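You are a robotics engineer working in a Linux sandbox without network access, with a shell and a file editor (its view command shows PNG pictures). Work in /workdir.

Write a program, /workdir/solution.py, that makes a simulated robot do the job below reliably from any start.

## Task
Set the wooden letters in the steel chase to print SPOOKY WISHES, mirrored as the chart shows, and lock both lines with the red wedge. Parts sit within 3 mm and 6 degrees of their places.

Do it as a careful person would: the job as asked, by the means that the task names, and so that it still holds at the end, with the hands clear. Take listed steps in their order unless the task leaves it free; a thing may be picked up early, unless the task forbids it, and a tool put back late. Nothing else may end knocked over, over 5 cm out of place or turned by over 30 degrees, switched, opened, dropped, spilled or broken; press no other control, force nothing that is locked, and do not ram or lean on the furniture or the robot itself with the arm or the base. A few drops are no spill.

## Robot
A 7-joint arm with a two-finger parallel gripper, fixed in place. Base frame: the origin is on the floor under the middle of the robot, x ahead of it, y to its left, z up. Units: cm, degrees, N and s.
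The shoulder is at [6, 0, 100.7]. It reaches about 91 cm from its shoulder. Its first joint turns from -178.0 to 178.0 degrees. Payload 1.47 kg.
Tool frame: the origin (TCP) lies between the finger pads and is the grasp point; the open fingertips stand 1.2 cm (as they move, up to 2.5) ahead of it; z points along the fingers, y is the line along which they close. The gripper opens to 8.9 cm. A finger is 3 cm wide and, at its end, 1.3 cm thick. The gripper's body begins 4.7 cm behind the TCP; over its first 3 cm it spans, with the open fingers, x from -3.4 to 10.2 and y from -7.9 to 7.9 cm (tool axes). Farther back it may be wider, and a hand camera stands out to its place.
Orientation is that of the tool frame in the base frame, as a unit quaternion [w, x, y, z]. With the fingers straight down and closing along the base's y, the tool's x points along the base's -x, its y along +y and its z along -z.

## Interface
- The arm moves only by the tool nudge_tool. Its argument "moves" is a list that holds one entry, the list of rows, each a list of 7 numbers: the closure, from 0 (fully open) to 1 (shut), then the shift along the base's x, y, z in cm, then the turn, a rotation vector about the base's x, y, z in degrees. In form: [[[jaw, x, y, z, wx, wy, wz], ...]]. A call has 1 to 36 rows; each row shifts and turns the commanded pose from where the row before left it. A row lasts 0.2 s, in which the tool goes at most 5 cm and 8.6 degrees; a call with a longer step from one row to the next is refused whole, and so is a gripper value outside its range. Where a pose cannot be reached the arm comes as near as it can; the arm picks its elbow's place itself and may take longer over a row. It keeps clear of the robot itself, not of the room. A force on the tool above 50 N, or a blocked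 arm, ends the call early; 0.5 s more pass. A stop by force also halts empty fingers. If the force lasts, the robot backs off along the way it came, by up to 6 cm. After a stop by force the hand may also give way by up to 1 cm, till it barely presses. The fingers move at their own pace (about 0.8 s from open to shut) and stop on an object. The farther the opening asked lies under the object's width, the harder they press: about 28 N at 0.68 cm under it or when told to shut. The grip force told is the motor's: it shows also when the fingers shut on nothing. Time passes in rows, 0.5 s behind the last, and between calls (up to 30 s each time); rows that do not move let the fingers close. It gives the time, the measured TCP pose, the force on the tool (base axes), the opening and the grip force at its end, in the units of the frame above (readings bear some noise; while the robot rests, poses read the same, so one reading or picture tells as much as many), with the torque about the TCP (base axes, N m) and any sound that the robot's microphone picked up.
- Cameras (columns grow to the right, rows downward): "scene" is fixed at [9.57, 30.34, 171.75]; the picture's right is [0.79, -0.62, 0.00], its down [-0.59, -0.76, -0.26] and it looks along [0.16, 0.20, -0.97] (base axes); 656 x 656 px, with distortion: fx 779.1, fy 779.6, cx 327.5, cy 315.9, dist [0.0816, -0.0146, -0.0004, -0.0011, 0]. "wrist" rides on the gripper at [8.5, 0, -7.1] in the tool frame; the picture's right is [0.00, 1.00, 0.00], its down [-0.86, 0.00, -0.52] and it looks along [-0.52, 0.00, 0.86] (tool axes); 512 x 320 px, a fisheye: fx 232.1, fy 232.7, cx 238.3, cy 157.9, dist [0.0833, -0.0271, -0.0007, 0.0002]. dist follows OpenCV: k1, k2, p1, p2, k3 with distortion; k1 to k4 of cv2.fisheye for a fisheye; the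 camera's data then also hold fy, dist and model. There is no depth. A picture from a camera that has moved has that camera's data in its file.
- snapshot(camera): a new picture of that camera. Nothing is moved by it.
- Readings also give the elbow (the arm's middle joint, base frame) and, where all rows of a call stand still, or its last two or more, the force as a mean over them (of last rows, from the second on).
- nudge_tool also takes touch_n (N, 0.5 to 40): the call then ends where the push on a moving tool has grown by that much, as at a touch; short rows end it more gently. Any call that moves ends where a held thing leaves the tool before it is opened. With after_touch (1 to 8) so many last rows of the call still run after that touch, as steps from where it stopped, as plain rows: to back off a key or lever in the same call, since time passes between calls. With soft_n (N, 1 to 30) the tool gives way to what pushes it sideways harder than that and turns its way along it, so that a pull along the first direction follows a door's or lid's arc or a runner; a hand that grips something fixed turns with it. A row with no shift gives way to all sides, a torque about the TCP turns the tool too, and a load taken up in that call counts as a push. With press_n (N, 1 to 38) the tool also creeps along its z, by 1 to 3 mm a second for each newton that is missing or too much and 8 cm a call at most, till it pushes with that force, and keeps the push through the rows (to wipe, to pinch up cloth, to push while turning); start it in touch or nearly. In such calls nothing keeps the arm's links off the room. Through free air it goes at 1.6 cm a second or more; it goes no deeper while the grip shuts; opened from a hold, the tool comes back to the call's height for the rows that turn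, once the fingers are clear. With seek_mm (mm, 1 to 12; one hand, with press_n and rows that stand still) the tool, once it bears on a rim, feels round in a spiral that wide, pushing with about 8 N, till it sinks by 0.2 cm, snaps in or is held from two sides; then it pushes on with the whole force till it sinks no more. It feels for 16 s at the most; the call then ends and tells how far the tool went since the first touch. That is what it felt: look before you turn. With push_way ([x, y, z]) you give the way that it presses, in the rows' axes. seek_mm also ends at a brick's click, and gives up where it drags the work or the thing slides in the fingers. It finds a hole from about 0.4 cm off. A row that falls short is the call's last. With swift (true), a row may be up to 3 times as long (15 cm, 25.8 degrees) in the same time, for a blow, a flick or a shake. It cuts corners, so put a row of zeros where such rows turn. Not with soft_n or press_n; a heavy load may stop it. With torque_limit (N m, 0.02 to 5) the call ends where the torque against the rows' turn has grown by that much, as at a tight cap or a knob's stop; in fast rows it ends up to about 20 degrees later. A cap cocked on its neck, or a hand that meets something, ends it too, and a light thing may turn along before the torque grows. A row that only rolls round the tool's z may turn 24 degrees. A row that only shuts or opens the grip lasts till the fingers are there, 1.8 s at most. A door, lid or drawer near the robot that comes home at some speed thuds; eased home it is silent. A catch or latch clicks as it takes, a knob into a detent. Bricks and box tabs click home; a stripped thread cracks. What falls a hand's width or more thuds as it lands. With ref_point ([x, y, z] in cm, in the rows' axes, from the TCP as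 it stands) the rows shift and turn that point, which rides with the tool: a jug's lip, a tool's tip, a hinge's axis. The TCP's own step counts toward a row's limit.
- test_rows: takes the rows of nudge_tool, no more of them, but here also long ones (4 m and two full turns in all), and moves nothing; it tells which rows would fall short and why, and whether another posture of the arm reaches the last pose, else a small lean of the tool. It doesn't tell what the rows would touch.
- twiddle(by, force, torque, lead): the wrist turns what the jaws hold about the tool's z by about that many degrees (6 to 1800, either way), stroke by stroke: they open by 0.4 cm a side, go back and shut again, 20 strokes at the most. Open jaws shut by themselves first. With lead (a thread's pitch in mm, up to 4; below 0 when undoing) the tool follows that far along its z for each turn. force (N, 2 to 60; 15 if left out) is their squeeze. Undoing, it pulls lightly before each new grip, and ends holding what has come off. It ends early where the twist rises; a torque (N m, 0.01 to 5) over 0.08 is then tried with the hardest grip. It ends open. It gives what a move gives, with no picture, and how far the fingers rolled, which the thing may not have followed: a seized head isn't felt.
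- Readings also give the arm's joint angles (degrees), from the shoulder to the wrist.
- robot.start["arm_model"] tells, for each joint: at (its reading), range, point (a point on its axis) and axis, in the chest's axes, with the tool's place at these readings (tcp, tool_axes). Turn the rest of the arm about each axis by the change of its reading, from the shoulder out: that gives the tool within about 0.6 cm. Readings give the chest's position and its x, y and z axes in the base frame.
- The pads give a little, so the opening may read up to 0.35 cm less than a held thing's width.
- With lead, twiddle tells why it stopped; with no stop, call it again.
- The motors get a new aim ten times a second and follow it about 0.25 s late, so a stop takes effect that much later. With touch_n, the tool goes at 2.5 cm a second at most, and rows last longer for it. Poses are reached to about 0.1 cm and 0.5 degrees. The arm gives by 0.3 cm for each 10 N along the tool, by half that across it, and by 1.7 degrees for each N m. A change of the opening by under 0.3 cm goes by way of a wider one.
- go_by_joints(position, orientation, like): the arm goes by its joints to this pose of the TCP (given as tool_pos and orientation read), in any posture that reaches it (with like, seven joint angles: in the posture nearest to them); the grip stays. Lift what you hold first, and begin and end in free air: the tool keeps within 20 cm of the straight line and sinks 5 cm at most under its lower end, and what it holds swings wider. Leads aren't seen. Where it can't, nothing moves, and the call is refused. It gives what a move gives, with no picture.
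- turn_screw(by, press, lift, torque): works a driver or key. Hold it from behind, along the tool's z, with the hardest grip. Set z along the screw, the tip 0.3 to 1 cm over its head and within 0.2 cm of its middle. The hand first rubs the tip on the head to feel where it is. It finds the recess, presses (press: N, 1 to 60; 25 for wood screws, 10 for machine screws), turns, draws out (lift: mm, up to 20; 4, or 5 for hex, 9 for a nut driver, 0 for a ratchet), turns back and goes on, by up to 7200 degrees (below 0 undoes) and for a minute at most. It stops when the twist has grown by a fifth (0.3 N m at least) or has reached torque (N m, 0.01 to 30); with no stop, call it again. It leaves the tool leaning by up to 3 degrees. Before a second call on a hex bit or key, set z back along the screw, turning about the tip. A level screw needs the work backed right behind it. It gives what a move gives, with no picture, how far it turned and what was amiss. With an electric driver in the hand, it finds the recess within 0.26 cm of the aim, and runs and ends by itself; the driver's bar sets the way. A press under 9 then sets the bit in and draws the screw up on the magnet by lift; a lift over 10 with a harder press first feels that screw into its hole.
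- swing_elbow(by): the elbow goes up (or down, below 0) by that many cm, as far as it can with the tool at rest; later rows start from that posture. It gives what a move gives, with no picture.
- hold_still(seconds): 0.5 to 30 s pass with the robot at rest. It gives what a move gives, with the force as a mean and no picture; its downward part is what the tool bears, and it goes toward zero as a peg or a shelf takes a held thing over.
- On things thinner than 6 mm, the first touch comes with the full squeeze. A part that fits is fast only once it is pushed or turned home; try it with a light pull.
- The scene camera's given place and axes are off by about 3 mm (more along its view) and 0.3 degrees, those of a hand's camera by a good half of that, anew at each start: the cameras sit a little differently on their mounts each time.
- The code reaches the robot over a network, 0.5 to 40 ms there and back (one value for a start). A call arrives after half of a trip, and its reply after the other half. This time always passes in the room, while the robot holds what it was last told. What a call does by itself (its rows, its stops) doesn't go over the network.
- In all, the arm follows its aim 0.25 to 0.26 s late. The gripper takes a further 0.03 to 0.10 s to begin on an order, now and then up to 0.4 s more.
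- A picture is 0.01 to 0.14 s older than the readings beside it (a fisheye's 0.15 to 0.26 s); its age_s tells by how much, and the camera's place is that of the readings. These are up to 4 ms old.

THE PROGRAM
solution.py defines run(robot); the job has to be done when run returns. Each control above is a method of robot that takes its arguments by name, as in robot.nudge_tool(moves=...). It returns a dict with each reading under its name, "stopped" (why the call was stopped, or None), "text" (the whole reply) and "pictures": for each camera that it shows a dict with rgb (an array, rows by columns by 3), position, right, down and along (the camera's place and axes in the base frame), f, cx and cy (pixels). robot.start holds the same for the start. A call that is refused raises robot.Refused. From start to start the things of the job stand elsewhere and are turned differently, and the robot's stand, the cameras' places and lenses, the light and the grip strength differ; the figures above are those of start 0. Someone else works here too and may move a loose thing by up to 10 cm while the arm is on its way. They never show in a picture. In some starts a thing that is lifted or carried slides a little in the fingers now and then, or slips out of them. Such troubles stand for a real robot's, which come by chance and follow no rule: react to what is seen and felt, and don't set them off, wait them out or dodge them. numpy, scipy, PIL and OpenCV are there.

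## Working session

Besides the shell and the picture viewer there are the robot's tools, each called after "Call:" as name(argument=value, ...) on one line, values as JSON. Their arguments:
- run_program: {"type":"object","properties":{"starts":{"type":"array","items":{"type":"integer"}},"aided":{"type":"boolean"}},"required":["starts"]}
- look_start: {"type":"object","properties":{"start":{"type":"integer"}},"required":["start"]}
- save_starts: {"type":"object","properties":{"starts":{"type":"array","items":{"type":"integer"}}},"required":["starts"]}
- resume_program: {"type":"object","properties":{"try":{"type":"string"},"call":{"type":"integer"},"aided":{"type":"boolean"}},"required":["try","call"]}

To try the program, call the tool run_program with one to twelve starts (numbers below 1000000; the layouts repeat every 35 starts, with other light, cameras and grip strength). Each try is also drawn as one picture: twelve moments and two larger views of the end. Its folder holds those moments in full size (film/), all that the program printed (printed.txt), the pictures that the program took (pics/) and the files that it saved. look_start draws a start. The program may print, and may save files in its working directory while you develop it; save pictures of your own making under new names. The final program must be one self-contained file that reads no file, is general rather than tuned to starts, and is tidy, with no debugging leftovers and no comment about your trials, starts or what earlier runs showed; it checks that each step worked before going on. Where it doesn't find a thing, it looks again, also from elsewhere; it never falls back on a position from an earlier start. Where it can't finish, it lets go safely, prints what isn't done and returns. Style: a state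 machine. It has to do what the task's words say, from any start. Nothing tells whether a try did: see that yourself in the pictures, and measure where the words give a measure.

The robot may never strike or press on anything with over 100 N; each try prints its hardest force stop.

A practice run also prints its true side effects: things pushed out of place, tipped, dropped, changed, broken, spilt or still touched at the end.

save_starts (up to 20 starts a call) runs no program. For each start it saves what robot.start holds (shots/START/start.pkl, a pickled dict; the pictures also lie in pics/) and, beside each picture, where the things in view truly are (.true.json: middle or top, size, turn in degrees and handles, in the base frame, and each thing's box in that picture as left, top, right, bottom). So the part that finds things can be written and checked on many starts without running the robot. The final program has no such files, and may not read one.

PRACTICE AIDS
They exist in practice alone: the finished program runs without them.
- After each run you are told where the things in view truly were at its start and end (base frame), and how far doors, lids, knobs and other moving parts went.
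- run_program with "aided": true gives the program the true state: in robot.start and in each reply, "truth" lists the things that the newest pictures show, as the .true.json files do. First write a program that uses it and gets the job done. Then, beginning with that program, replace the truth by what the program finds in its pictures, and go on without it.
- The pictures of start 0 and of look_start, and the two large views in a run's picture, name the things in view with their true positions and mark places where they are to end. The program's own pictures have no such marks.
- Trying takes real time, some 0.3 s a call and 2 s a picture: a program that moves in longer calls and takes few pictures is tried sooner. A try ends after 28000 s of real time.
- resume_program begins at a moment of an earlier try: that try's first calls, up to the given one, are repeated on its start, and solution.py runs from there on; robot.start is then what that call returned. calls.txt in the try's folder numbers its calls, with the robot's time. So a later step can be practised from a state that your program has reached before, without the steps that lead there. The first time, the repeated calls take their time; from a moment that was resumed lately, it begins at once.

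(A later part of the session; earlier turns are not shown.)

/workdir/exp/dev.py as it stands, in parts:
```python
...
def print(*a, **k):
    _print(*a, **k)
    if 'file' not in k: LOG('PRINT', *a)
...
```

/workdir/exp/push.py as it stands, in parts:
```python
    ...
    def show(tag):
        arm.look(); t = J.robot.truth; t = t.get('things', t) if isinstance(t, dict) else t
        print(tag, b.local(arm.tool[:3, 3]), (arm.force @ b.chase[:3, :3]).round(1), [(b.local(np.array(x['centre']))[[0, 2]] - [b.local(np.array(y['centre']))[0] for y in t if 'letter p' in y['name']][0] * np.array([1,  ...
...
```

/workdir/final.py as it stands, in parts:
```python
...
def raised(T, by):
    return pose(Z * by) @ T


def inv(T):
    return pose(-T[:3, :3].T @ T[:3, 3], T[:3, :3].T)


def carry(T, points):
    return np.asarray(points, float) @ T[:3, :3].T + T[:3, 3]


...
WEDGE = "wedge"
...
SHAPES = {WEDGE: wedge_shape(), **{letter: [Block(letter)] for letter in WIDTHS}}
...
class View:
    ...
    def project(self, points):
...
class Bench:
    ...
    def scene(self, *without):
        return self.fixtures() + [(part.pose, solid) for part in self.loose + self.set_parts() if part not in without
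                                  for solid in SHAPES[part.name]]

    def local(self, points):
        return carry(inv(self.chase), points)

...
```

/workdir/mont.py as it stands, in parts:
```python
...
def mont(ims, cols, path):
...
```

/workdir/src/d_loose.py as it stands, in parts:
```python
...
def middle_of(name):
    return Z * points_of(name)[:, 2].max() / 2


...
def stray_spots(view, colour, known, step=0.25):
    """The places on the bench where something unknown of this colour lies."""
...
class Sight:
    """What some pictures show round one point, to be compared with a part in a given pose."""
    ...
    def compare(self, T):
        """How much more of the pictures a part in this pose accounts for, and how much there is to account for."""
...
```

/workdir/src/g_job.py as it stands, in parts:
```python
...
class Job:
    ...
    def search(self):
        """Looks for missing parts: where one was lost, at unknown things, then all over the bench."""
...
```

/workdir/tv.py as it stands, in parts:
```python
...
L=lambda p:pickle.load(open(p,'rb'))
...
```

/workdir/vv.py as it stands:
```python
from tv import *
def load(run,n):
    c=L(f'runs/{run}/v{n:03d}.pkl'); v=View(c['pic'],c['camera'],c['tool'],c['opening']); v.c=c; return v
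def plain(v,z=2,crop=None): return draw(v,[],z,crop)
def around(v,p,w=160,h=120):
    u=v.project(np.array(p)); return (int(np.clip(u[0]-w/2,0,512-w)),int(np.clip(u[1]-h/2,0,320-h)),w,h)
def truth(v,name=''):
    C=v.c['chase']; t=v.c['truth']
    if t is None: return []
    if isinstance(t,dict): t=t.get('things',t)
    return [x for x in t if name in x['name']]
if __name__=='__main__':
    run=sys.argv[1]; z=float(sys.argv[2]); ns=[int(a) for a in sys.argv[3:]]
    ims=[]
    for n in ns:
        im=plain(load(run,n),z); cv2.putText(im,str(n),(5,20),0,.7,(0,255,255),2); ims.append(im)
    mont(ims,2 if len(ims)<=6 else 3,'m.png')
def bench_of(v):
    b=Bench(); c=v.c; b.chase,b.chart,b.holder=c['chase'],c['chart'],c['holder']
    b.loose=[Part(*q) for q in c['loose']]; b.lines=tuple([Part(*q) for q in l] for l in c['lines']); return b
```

Call:
run_program(starts=[5,15,32,9], aided=true)

```text
start 5: the program ran to its end; ended at 908 s after 568 calls; force stops 0; side effects: none; picture: runs/021_start5/film.png
truly, at the start (base frame, cm): letter s block middle [34.6, 65.0, 76.2], turned 17.0 degrees; letter p block middle [18.8, 48.1, 76.2], turned 61.0 degrees; letter o block middle [15.4, 51.8, 76.2], turned 69.0 degrees; letter o block middle [48.9, 44.9, 76.2], turned -108.0 degrees; letter k block middle [41.5, 46.5, 76.2], turned -118.0 degrees; letter y block middle [25.5, 62.1, 76.2], turned 112.0 degrees; letter w block middle [35.6, 29.5, 76.2], turned -157.0 degrees; letter i block middle [50.4, 39.5, 76.2], turned -123.0 degrees; letter s block middle [32.9, 35.0, 76.2], turned -173.0 degrees; letter h block middle [33.4, 55.6, 76.2], turned 176.0 degrees; letter e block middle [42.7, 32.2, 76.2], turned -54.0 degrees; letter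 s block middle [26.7, 50.8, 76.2], turned -95.0 degrees; locking wedge middle [35.1, 42.2, 77.0], turned -146.0 degrees; pen pot middle [44.9, 64.0, 79.9], turned 135.0 degrees; desk lamp middle [63.9, 63.2, 97.8], turned 135.0 degrees; desk lamp switch middle [55.5, 61.4, 77.2], slid to -0.0 (shut 0.0, open 0.2)
truly, at the end (base frame, cm): letter s block middle [34.6, 65.0, 76.2], turned 17.0 degrees; letter p block middle [16.9, 61.8, 76.7], turned -45.0 degrees; letter o block middle [15.5, 63.3, 76.7], turned 135.0 degrees; letter o block middle [14.0, 64.7, 76.7], turned -45.0 degrees; letter k block middle [12.4, 66.3, 76.7], turned -45.0 degrees; letter y block middle [10.9, 67.8, 76.7], turned -45.0 degrees; letter w block middle [14.4, 57.6, 76.7], turned -45.0 degrees; letter i block middle [12.7, 59.4, 76.7], turned -45.0 degrees; letter s block middle [18.2, 60.5, 76.7], turned -45.0 degrees; letter h block middle [33.4, 55.6, 76.2], turned 176.0 degrees; letter e block middle [42.7, 32.2, 76.2], turned -54.0 degrees; letter s block middle [26.7, 50.8, 76.2], turned -95.0 degrees; locking wedge middle [35.1, 42.2, 77.0], turned -146.0 degrees; pen pot middle [44.9, 64.0, 79.9], turned 135.0 degrees; type chart middle [12.1, 77.8, 83.1], turned -44.0 degrees; desk lamp switch middle [55.5, 61.4, 77.2], slid to -0.0 (shut 0.0, open 0.2)
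truly, parts that move: desk lamp switch slides from 0 (shut) to 2 (open) mm: -0 at the start, -0 to -0 on the way, -0 at the end; swing lid turns from 0 (shut) to 80 (open) degrees: 0 at the start, 0 to 0 on the way, 0 at the end
bring: x
bring: x
bring: x
bring: x
no way was found to fetch I
Not finished. Set so far: SPOOKY / W; the wedge is not in.
time 908 calls 568 views 104

start 15: the program ran to its end; ended at 1634 s after 1894 calls; force stops 0; side effects: none; picture: runs/021_start15/film.png
truly, at the start (base frame, cm): letter s block middle [47.8, 38.7, 76.2], turned 92.0 degrees; letter p block middle [31.0, 43.2, 76.2], turned -128.0 degrees; letter o block middle [38.7, 47.9, 76.2], turned 168.0 degrees; letter o block middle [31.2, 29.9, 76.2], turned 174.0 degrees; letter k block middle [27.4, 34.8, 76.2], turned 60.0 degrees; letter y block middle [23.8, 54.1, 76.2], turned 162.0 degrees; letter w block middle [25.2, 45.4, 76.2], turned 19.0 degrees; letter i block middle [31.0, 55.5, 76.2], turned 161.0 degrees; letter s block middle [18.5, 46.6, 76.2], turned 88.0 degrees; letter h block middle [28.2, 58.9, 76.2], turned -55.0 degrees; letter e block middle [21.6, 38.4, 76.2], turned 43.0 degrees; letter s block middle [39.1, 33.4, 76.2], turned 21.0 degrees; locking wedge middle [36.3, 39.6, 77.0], turned 94.0 degrees; pen pot middle [44.9, 56.9, 79.9], turned 135.0 degrees; desk lamp middle [63.9, 56.2, 97.8], turned 135.0 degrees; desk lamp switch middle [55.5, 54.4, 77.2], slid to -0.0 (shut 0.0, open 0.2)
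truly, at the end (base frame, cm): letter s block middle [7.5, 57.5, 76.7], turned -45.0 degrees; letter p block middle [16.9, 54.8, 76.7], turned -45.0 degrees; letter o block middle [15.5, 56.2, 76.7], turned 135.0 degrees; letter o block middle [14.0, 57.7, 76.7], turned 135.0 degrees; letter k block middle [12.4, 59.2, 76.7], turned -45.0 degrees; letter y block middle [10.9, 60.8, 76.7], turned -45.0 degrees; letter w block middle [14.4, 50.5, 76.7], turned -45.0 degrees; letter i block middle [12.8, 52.1, 76.7], turned 135.0 degrees; letter s block middle [11.8, 53.2, 76.7], turned -45.0 degrees; letter h block middle [10.3, 54.7, 76.7], turned -45.0 degrees; letter e block middle [8.8, 56.2, 76.7], turned -45.0 degrees; letter s block middle [18.2, 53.5, 76.7], turned -45.0 degrees; locking wedge middle [7.9, 60.5, 77.5], turned 135.0 degrees; type chart middle [15.2, 68.8, 83.1], turned -40.0 degrees; pen pot middle [44.9, 56.9, 79.9], turned 135.0 degrees; swing lid middle [45.5, 77.4, 88.7], turned to 0.0 degrees (shut 0.0, open 80.0)
truly, parts that move: desk lamp switch slides from 0 (shut) to 2 (open) mm: -0 at the start, -0 to -0 on the way, -0 at the end; swing lid turns from 0 (shut) to 80 (open) degrees: 0 at the start, 0 to 0 on the way, 0 at the end
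bring: the arm was stopped on its way
bring: x
approach: Y is not where it was seen
bring: the arm was stopped on its way
close_gap: the arm was stopped on its way
bring: x
bring: the arm was stopped on its way
bring: x
SPOOKY WISHES is set and locked.
time 1634 calls 1894 views 132

start 32: the program ran to its end; ended at 1179 s after 1634 calls; force stops 0; side effects: none; picture: runs/021_start32/film.png
truly, at the start (base frame, cm): letter s block middle [80.4, 9.3, 76.2], turned -175.0 degrees; letter p block middle [61.4, 15.1, 76.2], turned -107.0 degrees; letter o block middle [64.2, 8.1, 76.2], turned -156.0 degrees; letter o block middle [75.1, -15.2, 76.2], turned -131.0 degrees; letter k block middle [61.0, -6.5, 76.2], turned 85.0 degrees; letter y block middle [77.8, -4.0, 76.2], turned 34.0 degrees; letter w block middle [72.6, -8.1, 76.2], turned 19.0 degrees; letter i block middle [69.8, -17.4, 76.2], turned -134.0 degrees; letter s block middle [63.5, 2.9, 76.2], turned 83.0 degrees; letter h block middle [70.2, -1.0, 76.2], turned 93.0 degrees; letter e block middle [59.3, 7.9, 76.2], turned 160.0 degrees; letter s block middle [72.7, 8.5, 76.2], turned 125.0 degrees; locking wedge middle [65.0, -13.5, 77.4], turned -90.0 degrees
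truly, at the end (base frame, cm): letter s block middle [60.9, 30.4, 76.7], turned -90.0 degrees; letter p block middle [65.7, 21.8, 76.7], turned -90.0 degrees; letter o block middle [65.7, 23.8, 76.7], turned -90.0 degrees; letter o block middle [65.7, 25.9, 76.7], turned -90.0 degrees; letter k block middle [65.7, 28.1, 76.7], turned -90.0 degrees; letter y block middle [65.7, 30.3, 76.7], turned -90.0 degrees; letter w block middle [60.9, 20.6, 76.7], turned -90.0 degrees; letter i block middle [60.9, 22.8, 76.7], turned -90.0 degrees; letter s block middle [65.7, 19.9, 76.7], turned -90.0 degrees; letter h block middle [60.9, 26.4, 76.7], turned -90.0 degrees; letter e block middle [60.9, 28.5, 76.7], turned -90.0 degrees; letter s block middle [60.9, 24.3, 76.7], turned -90.0 degrees; locking wedge middle [63.3, 32.2, 77.5], turned -90.0 degrees; type chart middle [77.7, 26.4, 83.1], turned -116.0 degrees; pen pot middle [87.2, 3.3, 79.9], turned 93.0 degrees; mounted word stamp middle [98.1, 28.4, 76.1], turned 132.0 degrees
truly, parts that move: desk lamp switch slides from 0 (shut) to 2 (open) mm: -0 at the start, -0 to -0 on the way, -0 at the end; swing lid turns from 0 (shut) to 80 (open) degrees: 0 at the start, 0 to 0 on the way, 0 at the end
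bring: the arm was stopped on its way
approach: P is not where it was seen
approach: P is not where it was seen
bring: x
bring: x
SPOOKY WISHES is set and locked.
time 1179 calls 1634 views 109

start 9: the program ran to its end; ended at 1080 s after 735 calls; force stops 0; side effects: none; picture: runs/021_start9/film.png
truly, at the start (base frame, cm): letter s block middle [43.3, 48.1, 76.2], turned 73.0 degrees; letter p block middle [36.7, 25.8, 76.2], turned 120.0 degrees; letter o block middle [42.4, 18.8, 76.2], turned -123.0 degrees; letter o block middle [24.5, 39.1, 76.2], turned 65.0 degrees; letter k block middle [41.3, 31.5, 76.2], turned 133.0 degrees; letter y block middle [50.1, 37.4, 76.2], turned 14.0 degrees; letter w block middle [36.9, 41.0, 76.2], turned -171.0 degrees; letter i block middle [27.4, 49.5, 76.2], turned -160.0 degrees; letter s block middle [25.5, 45.7, 76.2], turned -134.0 degrees; letter h block middle [33.1, 35.1, 76.2], turned -59.0 degrees; letter e block middle [37.9, 53.0, 76.2], turned 41.0 degrees; letter s block middle [14.7, 43.4, 76.2], turned -32.0 degrees; locking wedge middle [44.9, 25.8, 77.4], turned -45.0 degrees; type chart middle [21.7, 67.6, 83.1], turned -58.0 degrees; pen pot middle [48.4, 53.4, 79.9], turned 135.0 degrees; swing lid middle [49.1, 73.9, 88.7], turned to 0.0 degrees (shut 0.0, open 80.0)
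truly, at the end (base frame, cm): letter s block middle [21.8, 49.9, 76.7], turned -45.0 degrees; letter p block middle [20.4, 51.2, 76.7], turned -45.0 degrees; letter o block middle [17.5, 54.2, 76.7], turned 135.0 degrees; letter o block middle [19.0, 52.6, 76.7], turned 135.0 degrees; letter k block middle [15.9, 55.6, 76.7], turned -45.0 degrees; letter y block middle [14.4, 57.3, 76.7], turned -44.0 degrees; letter w block middle [18.0, 47.0, 76.7], turned -45.0 degrees; letter i block middle [16.4, 48.5, 76.7], turned -45.0 degrees; letter s block middle [11.0, 54.0, 76.7], turned -45.0 degrees; letter h block middle [13.8, 51.1, 76.7], turned 135.0 degrees; letter e block middle [12.3, 52.6, 76.7], turned -45.0 degrees; letter s block middle [15.3, 49.7, 76.7], turned -45.0 degrees; locking wedge middle [11.4, 56.9, 77.5], turned -45.0 degrees; type chart middle [21.7, 67.6, 83.1], turned -58.0 degrees; pen pot middle [48.4, 53.4, 79.9], turned 135.0 degrees; mounted word stamp middle [38.7, 78.8, 76.1], turned 177.0 degrees
truly, parts that move: swing lid turns from 0 (shut) to 80 (open) degrees: 0 at the start, 0 to 0 on the way, 0 at the end; desk lamp switch slides from 0 (shut) to 2 (open) mm: -0 at the start, -0 to -0 on the way, -0 at the end
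bring: x
bring: x
bring: x
bring: there is no clear way for the hand
bring: there is no clear way for the hand
bring: the arm was stopped on its way
bring: the arm was stopped on its way
SPOOKY WISHES is set and locked.
time 1080 calls 735 views 98
```

```bash
cd /workdir; ls runs/021_start5 | grep -v "^v" ; for s in 5 15 32 9; do ./lg.sh 021_start$s; done
```

```text
calls.txt
film
film.png
log.txt
pics
printed.txt
solution.py
021_start5: [wedge] sea[wedge 0.84 err 0.1 t0/0] #37 S [0.94S f0.011]|0 <<#51 DROP [5.84 2.16 6.62]>> sea[S 0.71 err 0.0 t90/90] #72 S x30>mat set S|0 P|20 O|30 #151 O [0.90O]x20 <<#165 DROP [1.56 3.14 8.18]>> sea[O 0.78 err 0.2 t180/180] #186 O x160>mat set sea[O 0.65 err 0.1 t90/90] #223 O x60>mat set #240 O [0.92O]x0 i(1.95) clo <<#267 push v43 o0.2/t1 o2.3/t1 tip 2.1>>(-0.03) #275 K [0.95K]x0 i(2.00) clo <<#302 push v49 k-2.0/t2 o0.2/t1 tip 2.1>>(0.03) #306 Y [0.95Y]|0>mat set #324 Y [0.98Y]x0 i*(1.43) clo <<#352 push v55 y-4.1/t2 k-2.0/t1 tip 1.9>>(-0.00) #356 W [0.91W]|0 <<#370 DROP [27.9  -5.38  6.91] ya>> sea W|0 #395 I [0.94I]|10 <<#409 DROP [ 2.25 -2.59  7.21] ya>> sea[I 0.39 err 0.1 t2/0][I] sea[I 0.23 err 12.7 t0/0][I] <<#567 no way was found to fetch I>> <<#568 Not finished. Set so far: SPOOKY / W; the wedge is not in.>> <<#568 time 908 calls 568 views 104>>
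021_start15: [wedge] sea[wedge 0.87 err 0.1 t0/0] #37 S [0.93S f0.013]x0 #43 S [0.93S f0.012]x0 {#57 120s n8  [5.86 3.21 7.03]  row 8: SLIP; the command} <<#57 bring: stopped>> rec sea[S 0.57 err 0.1 t26/25] #78 S x10>mat set S|10 P|45 #138 O [0.89O]x20 #143 O [0.86O]x20 i(2.49) clo <<#170 push v29 o2.3/t0 p4.2/t0 tip 1.5>>(-0.00) #179 O [0.92O]x20 <<#194 DROP [ 9.27 -0.35  8.57] ya>> sea[O 0.72 err 0.1 t0/0] #239 O [0.88O]x0>mat set #261 O [0.89O]x20 i(2.24) clo <<#293 push v43 o0.0/t0 o2.3/t0 tip 1.4>>(0.04) #306 K [0.93K]|0>mat set #942 K [0.94K]x0 #947 K [0.94K]x45 #977 K [0.94K]x0 #982 K [0.94K]x45 i(2.08) clo <<#1036 push v60 k-1.8/t1 o0.3/t0 tip 2.0>>(-0.09) #1063 Y [0.94Y]|10>mat set #1119 Y [0.00S f0.000] <<#1124 approach: Y is not where it was seen>> rec sea #1134 Y [0.96Y]|0>mat set #1160 Y [0.97Y]x20 {#1173 933s n22  [ 5.04  3.44 12.2 ]  row 13: SLIP; the } <<#1173 bring: stopped>> rec sea #1177 Y [0.95Y]x10>mat set #1200 Y [0.97Y]x30 i(1.70) clo <<#1228 push v75 y-4.1/t2 k-2.0/t2 tip 1.9>> {#1229 1011s n6  [-7.96  2.24  4.61]   SHORT} <<#1229 close_gap: stopped>> rec W|0* #1255 I [0.96I]x10 i(2.13) clo <<#1283 push v82 i3.3/t1 w5.5/t1 tip 2.0>>(0.00) #1291 S [0.94S f0.007]|10 <<#1305 DROP [ 0.51 -2.43  7.24] ya>> sea[S 0.50 err 0.1 t25/25] #1363 S x20>mat set #1403 S [0.97S f0.013]|0 S|0 sea #1644 H [0.93H]|20 H|20* #1671 E [0.89E]|0 {#1684 1335s n18  [ 5.58 -4.31  7.98]  row 10: SLIP; the} <<#1684 bring: stopped>> rec sea[E 0.75 err 0.1 t90/90] #1706 E |45>mat set E|0 #1744  ... 0/90] #1706 E |45>mat set E|0 #1744 S [0.95S f0.010]|0 <<#1759 DROP [-1.62 -2.21  9.58] ya>> sea[S 0.60 err 0.2 t90/90] #1800 S |70>mat set #1817 S [0.94S f0.005]|30 S|30 #1869 wedge |0 i(-0.08) <<#1894 DONE>> <<#1894 time 1634 calls 1894 views 132>>
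021_start32: [wedge] sea[wedge 0.86 err 0.1 t0/0] S|10 #60 P [0.98P]|10 {#73 131s n10  [3.29 2.24 7.59]  row 10: SLIP; the comma} <<#73 bring: stopped>> rec sea[P 0.78 err 0.1 t89/90] #96 P |90>mat set sea #133 P [0.00S f0.000] <<#139 approach: P is not where it was seen>> rec sea #156 P  <<#161 approach: P is not where it was seen>> rec sea[P 0.81 err 0.1 t90/90] #194 P |70>mat set #211 P [0.96P]x20 #232 P [0.96P]x20 i*(2.39) clo <<#273 push v45 p4.2/t1 s6.1/t1 tip 1.5>>(-0.03) #342 O [0.82O]|10>mat set #1095 O [0.89O]x20 i(2.32) clo <<#1141 push v55 o2.3/t0 p4.3/t0 tip 1.4>>(-0.02) #1229 O [0.82O]|45 #1268 O [0.90O]|30 <<#1282 DROP [0.11 2.32 8.44]>> sea[O 0.61 err 0.1 t41/41] #1305 O x20>mat set #1322 O [0.81O]|0 i(0.02) K|0 #1362 Y [0.96Y]|10 i(0.77) clo <<#1392 push v75 y-4.0/t1 k-1.9/t1 tip 2.1>>(-0.05) W|0 #1416 I [0.87I]x0 i(2.23) clo <<#1443 push v83 i3.4/t2 w5.6/t1 tip 2.0>>(-0.05) S|10 #1468 H [0.86H]|0 <<#1482 DROP [12.63  2.15 11.79] ya>> sea #1486 H [0.89H]|0 i(0.65) clo <<#1514 push v93 h-0.3/t0 s1.8/t0 tip 1.4>>(0.11) E|0 #1538 S [0.96S f0.014]|60>mat set #1555 S [0.94S f0.009]|45 #1574 S [0.94S f0.022]|0 #1579 S [0.93S f0.009]|45 S|20* #1609 wedge |0 i(-0.06) <<#1634 DONE>> <<#1634 time 1179 calls 1634 views 109>>
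021_start9: [wedge] sea[wedge 0.84 err 0.1 t0/0] #37 S [0.94S f0.002]|20 <<#51 DROP [8.27 2.57 7.5 ]>> sea[S 0.72 err 0.1 t90/90] #72 S |70>mat set #89 S [0.96S f0.003]|0 i(0.01) #110 P [0.96P]|0 <<#124 DROP [16.8  -0.38  8.15] ya>> sea #129 P [0.96P]x10 i(2.29) clo <<#156 push v26 p4.2/t1 s6.0/t1 tip 1.4>>(-0.03) O|0 O|0 K|0 Y|0 W|0 #270 I [0.95I]|20 <<#284 DROP [ 2.66 -2.29  7.29] ya>> sea[I 0.80 err 0.1 t128/128] #305 I |90>mat set sea[I 0.74 err 0.1 t90/90] #342 I |45>mat set I|0 #379 S [0.89S f0.023]x0 i(1.56) clo <<#407 push v64 s1.7/t2 i3.3/t2 tip 2.0>>(0.09) H|0 #431 E [0.94E]|10 #440 E [0.95E]|45 #445 E [0.93E]|10 #460 E [0.95E]|45 <<#511 bring: there is no clear way for the hand>> rec <<#560 bring: there is no clear way for the hand>> rec put set E|10 S|0 #612 wedge |0 i i put {#636 903s n16  [-2.5   0.34  9.68]  row 5: SLIP; the co} <<#636 bring: stopped>> rec sea[wedge 0.87 err 0.2 t90/90] #658 wedge |30>mat {#671 969s n32  [1.42 0.74 8.5 ]  row 1: SLIP; the comma} <<#671 bring: stopped>> rec sea[wedge 0.88 err 0.2 t90/90] #693 wedge |30>mat set #710 wedge |0 i(0.05) <<#735 DONE>> <<#735 time 1080 calls 735 views 98>>
```

```bash
cd /workdir && for s in 15 32 9; do grep " test " runs/021_start$s/log.txt | sed 's/#[0-9]* test//; s/[0-9.]\+/N/g' | cut -c1-130 | sort | uniq -c | sort -rn | head -3; done; grep " test " runs/021_start15/log.txt | sed -n '100p;300p' | cut -c1-200; show(){ n=$(grep -n "#$2 " runs/$1/log.txt | head -1 | cut -d: -f1); sed -n "$n,\$p" runs/$1/log.txt | grep -v " test " | head -$3 | cut -c1-${4:-150}; }; declare -f show > show.sh; show 021_start9 619 24
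```

```text
    227      row N, N, N, N, N (row N: joint N at its end (N is at the shoulder); short by N cm and N degrees; another posture of the arm 
    184      row N, N, N, N (row N: joint N at its end (N is at the shoulder); short by N cm and N degrees; another posture of the arm rea
    168      row N, N, N, N (row N: joint N, N at its end (N is at the shoulder); short by N cm and N degrees; another posture of the arm 
    125      row N, N, N, N, N, N (row N: the arm is stretched; short by N cm and N degrees; another posture of the arm reaches the last p
    123      row N, N, N, N, N (row N: joint N at its end (N is at the shoulder); short by N cm and N degrees; another posture of the arm 
    106      row N, N, N, N, N, N, N (row N: joint N at its end (N is at the shoulder); short by N cm and N degrees; another posture of th
     57      row N, N, N (row N: joint N at its end (N is at the shoulder); short by N cm and N degrees; another posture of the arm reache
     14      row N, N (row N: the arm is stretched; short by N cm and N degrees; another posture of the arm reaches the last pose)
     11      row N, N, N, N, N, N (row N: the arm would meet the robot's body; short by N cm and N degrees; another posture of the arm rea
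    #399 test row 7, 8, 9, 10 (row 7: joint 6, 7 at its end (1 is at the shoulder); short by 2.3 cm and 20.0 degrees; another posture of the arm reaches t
    #636 test row 2, 3, 4, 5, 6 (row 2: joint 7 at its end (1 is at the shoulder); short by 0.2 cm and 28.0 degrees; another posture of the arm reaches thsed: -e expression #1, char 1: unknown command: ','
```

```bash
cd /workdir && . ./show.sh; show 021_start32 96 200 200 | grep -E "view|plan|loose|PRINT|read_b" | sed 's/| G.*| goal/-> /; s/ cpu.*//' | head -24
```

```text
    #96 view 19 
      find_loose P 0.78 err 0.1 t89/90 | [3.32 1.76 2.09] yaw 2.7 tilt 89 spot [64.69479192566456, 23.24031883531137, 76.39999999999979]
  loose I[43.  7.]0/0.83 O[41. 12.]0/0.84 W[34.  9.]0/0.84 Y[30. 15.]0/0.85 S[17. 17.]0/0.88 H[27.  7.]0/0.84 E[18. -4.]0/0.85 O[18.  1.]0/0.83 S[17.  9.]0/0.87 K[32. -2.]0/0.86 wedge[39.  2.]0/0.00 P
  plan P [3.32 1.76 2.09] yaw 2.7 tilt 89 ->  [26.07  0.52  0.98] yaw 1.0 tilt 90 False
    #101 view 20 
  plan P [3.3  1.67 2.09] yaw 1.1 tilt 89 ->  [26.07  0.52  0.98] yaw 1.0 tilt 90 False
  plan P [26.1   0.57  0.98] yaw 1.0 tilt 90 ->  [26.07  0.52  0.98] yaw 1.0 tilt 90 False
    #117 view 21 
    #121 view 22 
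    #125 view 23 
    #129 view 24 
    #133 view 25 
  loose I[43.  7.]0/0.83 O[41. 12.]0/0.82 W[34.  9.]0/0.86 Y[30. 14.]0/0.84 S[17. 17.]0/0.87 H[27.  7.]0/0.86 E[18. -4.]0/0.87 O[18.  1.]0/0.86 S[18.  9.]0/0.86 K[32. -2.]0/0.86 wedge[39.  2.]0/0.00 P
  plan P [23.47 -0.66  0.  ] yaw 150.5 tilt 0 ->  [3.82 2.35 0.5 ] yaw 0.0 tilt 0 True
    #139 view 26 
      read_block 0.00 S [23.79 -0.62  0.  ] yaw 171.4 tilt 0 flip 0.000
PRINT approach: P is not where it was seen
    #144 view 27 
    #148 view 28 
    #152 view 29 
    #156 view 30 
  loose I[43.  7.]0/0.83 O[41. 12.]0/0.84 W[34.  9.]0/0.85 Y[30. 14.]0/0.85 S[17. 17.]0/0.87 H[27.  7.]0/0.86 E[18. -4.]0/0.88 O[18.  1.]0/0.85 S[17.  9.]0/0.85 K[32. -2.]0/0.86 wedge[39.  2.]0/0.00 P
  plan P [23.46 -1.05  0.  ] yaw 157.0 tilt 0 ->  [3.82 2.35 0.5 ] yaw 0.0 tilt 0 True
    #161 view 31 
```

```bash
cd /workdir && cat > show.sh <<'EOF'
show(){ n=$(grep -nE "^ +#[0-9]+ " runs/$1/log.txt | awk -F'[# ]+' -v c=$2 '$2+0>=c{split($1,a,":"); print a[1]; exit}'); sed -n "$n,\$p" runs/$1/log.txt | grep -v " test " | head -$3 | cut -c1-${4:-150}; }
EOF
. ./show.sh; show 021_start15 306 22 125 | grep -v "^[A-Z]"; grep " test " runs/021_start15/log.txt | sed -n '30p;60p;200p;400p;600p' | sed 's/(1 is at the shoulder)//; s/; another.*//' ; grep "chase \[" runs/021_start15/log.txt
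```

```text
  plan K [25.5  -4.23  0.  ] yaw 106.2 tilt 0 | G [-0.52  0.    3.18] yaw -180.0 tilt 0.0 op 4.2 | goal [25.   9.5  0. ] yaw 
    #308 470s n1  [-0.09 -3.11 12.82] yaw -89.9 tilt 158 F [ 0.  0. -1.] op 4.23 J [ 57 -65 -90]  
    #310 473s n13  [25.54 -4.85  6.26] yaw -73.7 tilt 180 F [-0.  0.  1.] op 4.23 J [  69  -60 -135]  
    #311 view 46 
      read_block 0.93 K [25.77 -4.28  0.  ] yaw 106.3 tilt 0 flip 0.085
  plan K [25.77 -4.28  0.  ] yaw 106.3 tilt 0 | G [-0.52  0.    3.18] yaw -180.0 tilt 0.0 op 4.2 | goal [25.   9.5  0. ] yaw 
    #320 480s n6  [25.76 -4.94  6.21] yaw -73.7 tilt 180 F [ 0.  1. -1.] op 4.23 J [  69  -60 -136]  
    #321 482s n9 5 [25.9  -4.84  3.13] yaw -73.8 tilt 180 F [ 0. -0. -0.] op 4.23 J [  66  -57 -134]  
    #322 484s n1  [25.9  -4.84  3.15] yaw -73.8 tilt 180 F [ 1. -0.  0.] op 2.8 J [  66  -57 -134]  
    #323 485s n5  [25.73 -4.79  6.19] yaw -73.8 tilt 180 F [-0. -0. -0.] op 2.8 J [  70  -60 -136]  
    #325 488s n11  [24.94  9.01  6.02] yaw -79.3 tilt 180 F [ 0.  0. -0.] op 2.8 J [  64  -79 -150]  
    #326 489s n2  [25.11  9.    6.01] yaw -79.3 tilt 180 F [ 1. -1. -0.] op 2.8 J [  64  -79 -150]  
    #327 492s n15 4 [25.06  8.92  3.19] yaw -79.3 tilt 180 F [ 1. -1. -1.] op 2.8 J [  63  -76 -149]  
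    #328 494s n1  [25.01  9.12  3.1 ] yaw -79.3 tilt 180 F [-0. -0. -0.] op 3.19 J [  63  -76 -149]  
    #329 496s n7  [25.06  8.98  6.24] yaw -79.3 tilt 180 F [-1.  1.  0.] op 3.19 J [  64  -78 -150]  
  plan K [24.98  9.41  0.  ] yaw 100.9 tilt 0 | G [-0.52  0.    3.18] yaw -180.0 tilt 0.0 op 4.2 | goal [23.5 -1.   0. ] yaw 
    #246 test row 4, 5, 6, 7 (row 4: joint 6, 7 at its end ; short by 0.4 cm and 3.0 degrees
    #344 test row 5, 6, 7, 8, 9 (row 5: joint 6 at its end ; short by 3.4 cm and 30.0 degrees
    #531 test row 7, 8, 9, 10 (row 7: joint 7 at its end ; short by 1.6 cm and 20.0 degrees
    #752 test row 2, 3, 4, 5, 6 (row 2: joint 7 at its end ; short by 0.1 cm and 7.0 degrees
    #999 test row 7, 8, 9, 10 (row 7: joint 7 at its end ; short by 1.6 cm and 13.0 degrees
  chase [12.3  56.28 75.  ] -44.8106328060418 chart [-7.27  9.69 -0.  ] yaw -0.2 tilt 0
```

```bash
cd /workdir && . ./show.sh; show 021_start9 612 34 135 | sed 's/ J \[.*\]//' | grep -v "^[A-Z]"
```

```text
    #612 view 79 
  slack 0.08
  plan wedge [39.58  1.86  0.4 ] yaw 0.7 tilt 0 | G [-0.    0.    4.98] yaw -0.0 tilt 0.0 op 5.0 | goal [-6.17 -0.    0.5 ] yaw 0.0 til
    #614 874s n1  [ 7.38  2.41 13.2 ] yaw -0.1 tilt 158 F [ 0. -1. -0.] op 5.03  
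    #616 878s n15  [39.66  1.76  8.44] yaw 0.4 tilt 180 F [-0. -0.  1.] op 5.03  
    #617 view 80 
  plan wedge [39.53  1.77  0.4 ] yaw 0.2 tilt 0 | G [-0.    0.    4.98] yaw -0.0 tilt 0.0 op 5.0 | goal [-6.17 -0.    0.5 ] yaw 0.0 til
    #620 881s n6  [39.52  1.79  8.35] yaw -0.1 tilt 180 F [0. 0. 0.] op 5.03  
    #621 883s n9 5 [39.54  1.87  5.34] yaw -0.1 tilt 180 F [ 1. -1. -0.] op 5.03  
    #622 885s n1  [39.54  1.87  5.35] yaw -0.1 tilt 180 F [ 0. -0. -0.] op 3.6  
    #623 886s n5  [39.44  1.61  8.3 ] yaw -0.1 tilt 180 F [-0.  0. -2.] op 3.6  
    #625 891s n19  [-6.17  0.11  8.22] yaw -0.1 tilt 180 F [ 0.  1. -1.] op 3.6  
    #626 view 81 
    #627 892s n2  [-6.19  0.02  8.23] yaw -0.1 tilt 180 F [ 1. -0.  0.] op 3.6  
    #628 894s n14 3 [-6.14  0.01  6.66] yaw -0.1 tilt 180 F [-1. -1. -1.] op 3.6 stopped in row 10: the force on the to
    #629 896s n6  [-6.07 -0.06  8.32] yaw -0.1 tilt 180 F [ 0. -0. -1.] op 3.6  
    #630 view 82 
    #631 897s n2  [-6.24  0.04  8.28] yaw -0.0 tilt 180 F [ 0. -1. -0.] op 3.6  
    #632 900s n14 3 [-6.17  0.07  6.64] yaw -0.0 tilt 180 F [ 0. -0.  2.] op 3.6 stopped in row 11: the force on the to
    #633 901s n6  [-6.22  0.04  8.27] yaw -0.0 tilt 180 F [-0. -0. -0.] op 3.6  
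  plan wedge [-6.04  0.06  3.29] yaw -0.0 tilt 0 | G [-0.    0.    4.98] yaw -0.0 tilt 0.0 op 3.6 | goal [14.5  0.5  0. ] yaw -70.4 til
    #636 903s n16  [-2.5   0.34  9.68] yaw -12.1 tilt 180 F [ 0.  1. -0.] op 2.86 stopped in row 5: the held thing left
    #637 905s n7  [-2.75  0.19 12.52] yaw -11.7 tilt 180 F [ 0.  0. -1.] op 2.86  
```

```bash
cd /workdir && cat > t.py <<'EOF'
from vv import *
ims=[]
for run,n in (('021_start9',81),('021_start9',82),('021_start9',[k for k in range(98,90,-1) if load('021_start9',k).opening<3.7 and load('021_start9',k).opening>3.4][0])):
    v=load(run,n); G=v.c['plan'][1]; T=v.tool@inv(G); b=bench_of(v); x=truth(v,'wedge')[0]
    print(n,(x['centre']-carry(T,Z*2))@b.chase[:3,:3],x['tilt'],x['yaw'])
    im=plain(v,3)
    for so in SHAPES[WEDGE]: cv2.polylines(im,[cv2.convexHull(np.int32(3*(v.project(carry(T,so.corners))+.5)))],True,(0,255,0),1)
    x,y,w,h=around(v,carry(T,Z*1.5),200,130); ims.append(cv2.resize(im[3*y:3*(y+h),3*x:3*(x+w)],None,fx=.66,fy=.66))
mont(ims,3,'m.png')
EOF
python t.py; for s in 15 32 9 5; do grep -E "J \[ *-?[0-9]+ +-" runs/021_start$s/log.txt | wc -l;  grep -m1 -B3 -E "J \[ *-?[0-9]+ +-" runs/021_start$s/log.txt | cut -c1-130; done
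```

```text
81 [ 0.03 -0.07 -1.26] 0 -45.0
82 [ 0.07  0.05 -1.19] 0 -45.0
96 [ 0.12 -0.01  0.02] 0 -45.0
343
  plan P [22.32  4.17 -0.  ] yaw -83.6 tilt 0 | G [0.16 0.   3.98] yaw -0.0 tilt 45.0 op 4.2 | goal [3.92 2.35 0.5 ] yaw 0.0 tilt 
APPROACH P
    #117 226s n1  [7.25 2.32 7.56] yaw -0.4 tilt 170 F [0. 0. 0.] op 4.22 J [ 60  44 -38]  
    #119 230s n20  [22.28  4.06  6.95] yaw -83.6 tilt 135 F [-0.  0.  0.] op 4.22 J [  5 -37  -8]  
107
    #106 196s n1  [2.16 2.25 4.39] yaw -90.0 tilt 161 F [-0.  1. -0.] op 2.31 J [-11  23  26]  
    #107 198s n5  [2.42 2.31 7.56] yaw -90.0 tilt 161 F [ 1. -0.  1.] op 2.31 J [-11  26  26]  
BRING P
    #109 201s n13  [24.86 -0.63  5.92] yaw -88.7 tilt 120 F [-0. -0.  0.] op 2.31 J [-35 -59  28]  
13
  plan I [15.81  8.98  0.67] yaw 106.5 tilt 90 | G [2.49 0.   2.23] yaw -180.0 tilt 45.0 op 4.2 | goal [19.27  6.56  0.16] yaw 12.
APPROACH I
    #344 609s n1  [15.97  8.45 13.82] yaw -60.0 tilt 172 F [0. 0. 0.] op 4.21 J [38 70 -1]  
    #346 613s n15  [16.49  6.71  6.28] yaw -73.6 tilt 135 F [-0. -0.  0.] op 4.21 J [  4 -35  -2]  
0
```

View /workdir/m.png

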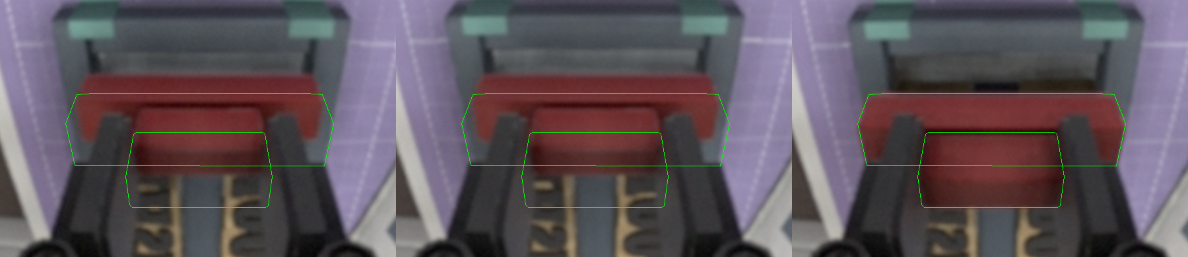

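```bash
cd /workdir && cat > t13.py <<'EOF'
from vv import *
import re
def held_views(pat='runs/0[12]*_start*'):
  for run in sorted(glob.glob(pat)):
    run=run[5:]; st=''
    if int(run[:3])<14 or int(run[:3]) in (16,17,18,20): continue
    for l in open(f'runs/{run}/log.txt'):
        if l[:1].isupper() and not l.startswith('PRINT'): st=l
        m=re.search(r'view (\d+)',l)
        if m and st.startswith('INSERT'):
            n=int(m.group(1)); c=L(f'runs/{run}/v{n:03d}.pkl'); name=c['plan'][0][0]; T=c['tool']@inv(c['plan'][1]); t=c['truth']
            if t is None: continue
            t=t.get('things',t) if isinstance(t,dict) else t; cen=carry(T,Z*(2 if name==WEDGE else 1.15))
            xs=[x for x in t if ('wedge' if name==WEDGE else 'letter '+name.lower()) in x['name']]
            if not xs: continue
            x=min(xs,key=lambda x:np.linalg.norm(x['centre']-cen)); yield run,n,name,T,(x['centre']-cen)@T[:3,:3],x['tilt'],c
if __name__=='__main__':
    H=list(held_views()); d=np.array([h[4] for h in H]); print(len(H),np.median(d,0),np.percentile(abs(d),90,axis=0))
    for run,n,name,T,e,tilt,c in H:
        if abs(e).max()>.3 or tilt>3: G=c['plan'][1]; print(run,n,name,e.round(2),tilt,'toolz',G[:3,2].round(1))
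EOF
python t13.py
```

```text
69 [ 0.02 -0.04 -0.01] [0.19 0.14 0.24]
019_start15 12 S [ 0.02 -0.17 -0.31] 5 toolz [ 0.  0. -1.]
019_start5 32 O [ 0.01 -0.08 -0.36] 2 toolz [-0.5  0.  -0.9]
019_start5 38 K [ 0.09 -0.1  -0.33] 0 toolz [ 0.  0. -1.]
021_start5 53 Y [ 0.03  0.02 -0.38] 0 toolz [ 0.  0. -1.]
021_start9 81 wedge [ 0.03 -0.06 -1.26] 0 toolz [ 0.  0. -1.]
021_start9 82 wedge [ 0.08  0.05 -1.19] 0 toolz [ 0.  0. -1.]
```

```bash
cd /workdir && cat > t.py <<'EOF'
from t13 import *
res=[]
for run,n,name,T,e,tilt,c in held_views():
    v=load(run,n); b=bench_of(v); P=c['plan'][0]; part=min([q for q in b.loose if q.name==name],key=lambda q:np.linalg.norm(q.pose-P[1]))
    s=Sight([v],name,carry(T,middle_of(name)),b.scene(part),1.5); ds=np.arange(-.8,1.7,.1); g=[s.compare(raised(T,-d))[0] for d in ds]
    res.append((ds[np.argmax(g)]+e[2],run[:3]+run[9:],n,name,-e[2]))
err=np.array([r[0] for r in res]); print(np.percentile(err,[0,5,25,50,75,95,100]))
for r in res:
    if abs(r[0])>.3 or r[4]>.3: print('%.2f %s %d %s true %.2f'%r)
EOF
python t.py
```

```text
[-0.65 -0.46 -0.11  0.01  0.14  0.35  0.56]
0.19 01915 12 S true 0.31
-0.65 01915 19 O true 0.05
0.44 0195 32 O true 0.36
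0.27 0195 38 K true 0.33
0.34 0197 167 S true 0.06
-0.48 02115 23 P true 0.08
0.36 02115 57 K true -0.06
-0.41 02115 80 I true -0.09
0.32 02132 43 P true -0.02
-0.44 02132 53 O true 0.14
0.35 02132 67 O true -0.15
0.34 02132 73 Y true -0.04
-0.65 02132 81 I true -0.05
-0.33 0215 19 S true 0.23
-0.48 0215 25 O true 0.08
0.02 0215 53 Y true 0.38
0.56 0219 59 I true 0.04
-0.06 0219 81 wedge true 1.26
0.01 0219 82 wedge true 1.19
```

```bash
cd /workdir && . ./show.sh; show 021_start5 409 400 200 | grep -E "view|find_loose|SEARCH" | awk '/view/{printf "%s ",$3; next} {print}' | cut -c1-220 | head; cat > t.py <<'EOF'
from t9 import *
for n in range(62,72):
    v=load('021_start5',n); b=bench_of(v); print(n,b.local(v.eye).round(0),[b.local(s)[:2].round(1).tolist() for s in stray_spots(v,'wood',b.scene())][:5])
EOF
python t.py; python -c "
import pickle; print([(j['range']) for j in pickle.load(open('shots/5/start.pkl','rb'))['arm_model']['joints']])" 2>&1 | tail -1 | cut -c1-200
```

```text
SEARCH 
63 64 65 66 67       find_loose I 0.39 err 0.1 t2/0 | [ 3.1  -2.34  0.49] yaw -179.4 tilt 2 spot [12.491025597320984, 59.617307537738284, 76.40000000000005]
68 69 70 71 72 73 74 75 76 77 78 79 80 81 82 83 SEARCH 
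84 85 86 87 88       find_loose I 0.23 err 12.7 t0/0 | [  0.29 -14.79   0.  ] yaw -57.2 tilt 0 spot [5.6997195142570805, 57.10484927234078, 76.40000000000006]
89 90 91 92 93 94 95 96 97 98 99 100 101 102 103 104 908 
62 [42. 18. 15.] []
63 [ 2. -2. 25.] [[-3.3, -19.7], [3.0, -2.7]]
64 [-10. -10.  16.] [[2.4, -2.2]]
65 [16.  5. 16.] []
66 [ 16. -10.  16.] [[2.7, -20.1]]
67 [-3.  7. 20.] [[-18.1, -8.9], [-1.4, -15.8], [-1.2, -8.8], [2.7, -2.4], [-9.6, -8.8]]
68 [ 0.  0. 26.] [[-18.8, -17.2], [-12.2, -26.6]]
69 [-5. -1. 16.] [[-18.7, -11.6], [-3.4, -12.7]]
70 [12. -1. 16.] [[-0.9, -12.7]]
71 [ 4. -1. 16.] [[-9.0, -12.8], [4.1, -12.9], [-2.8, -12.9]]
KeyError: 'arm_model'
```

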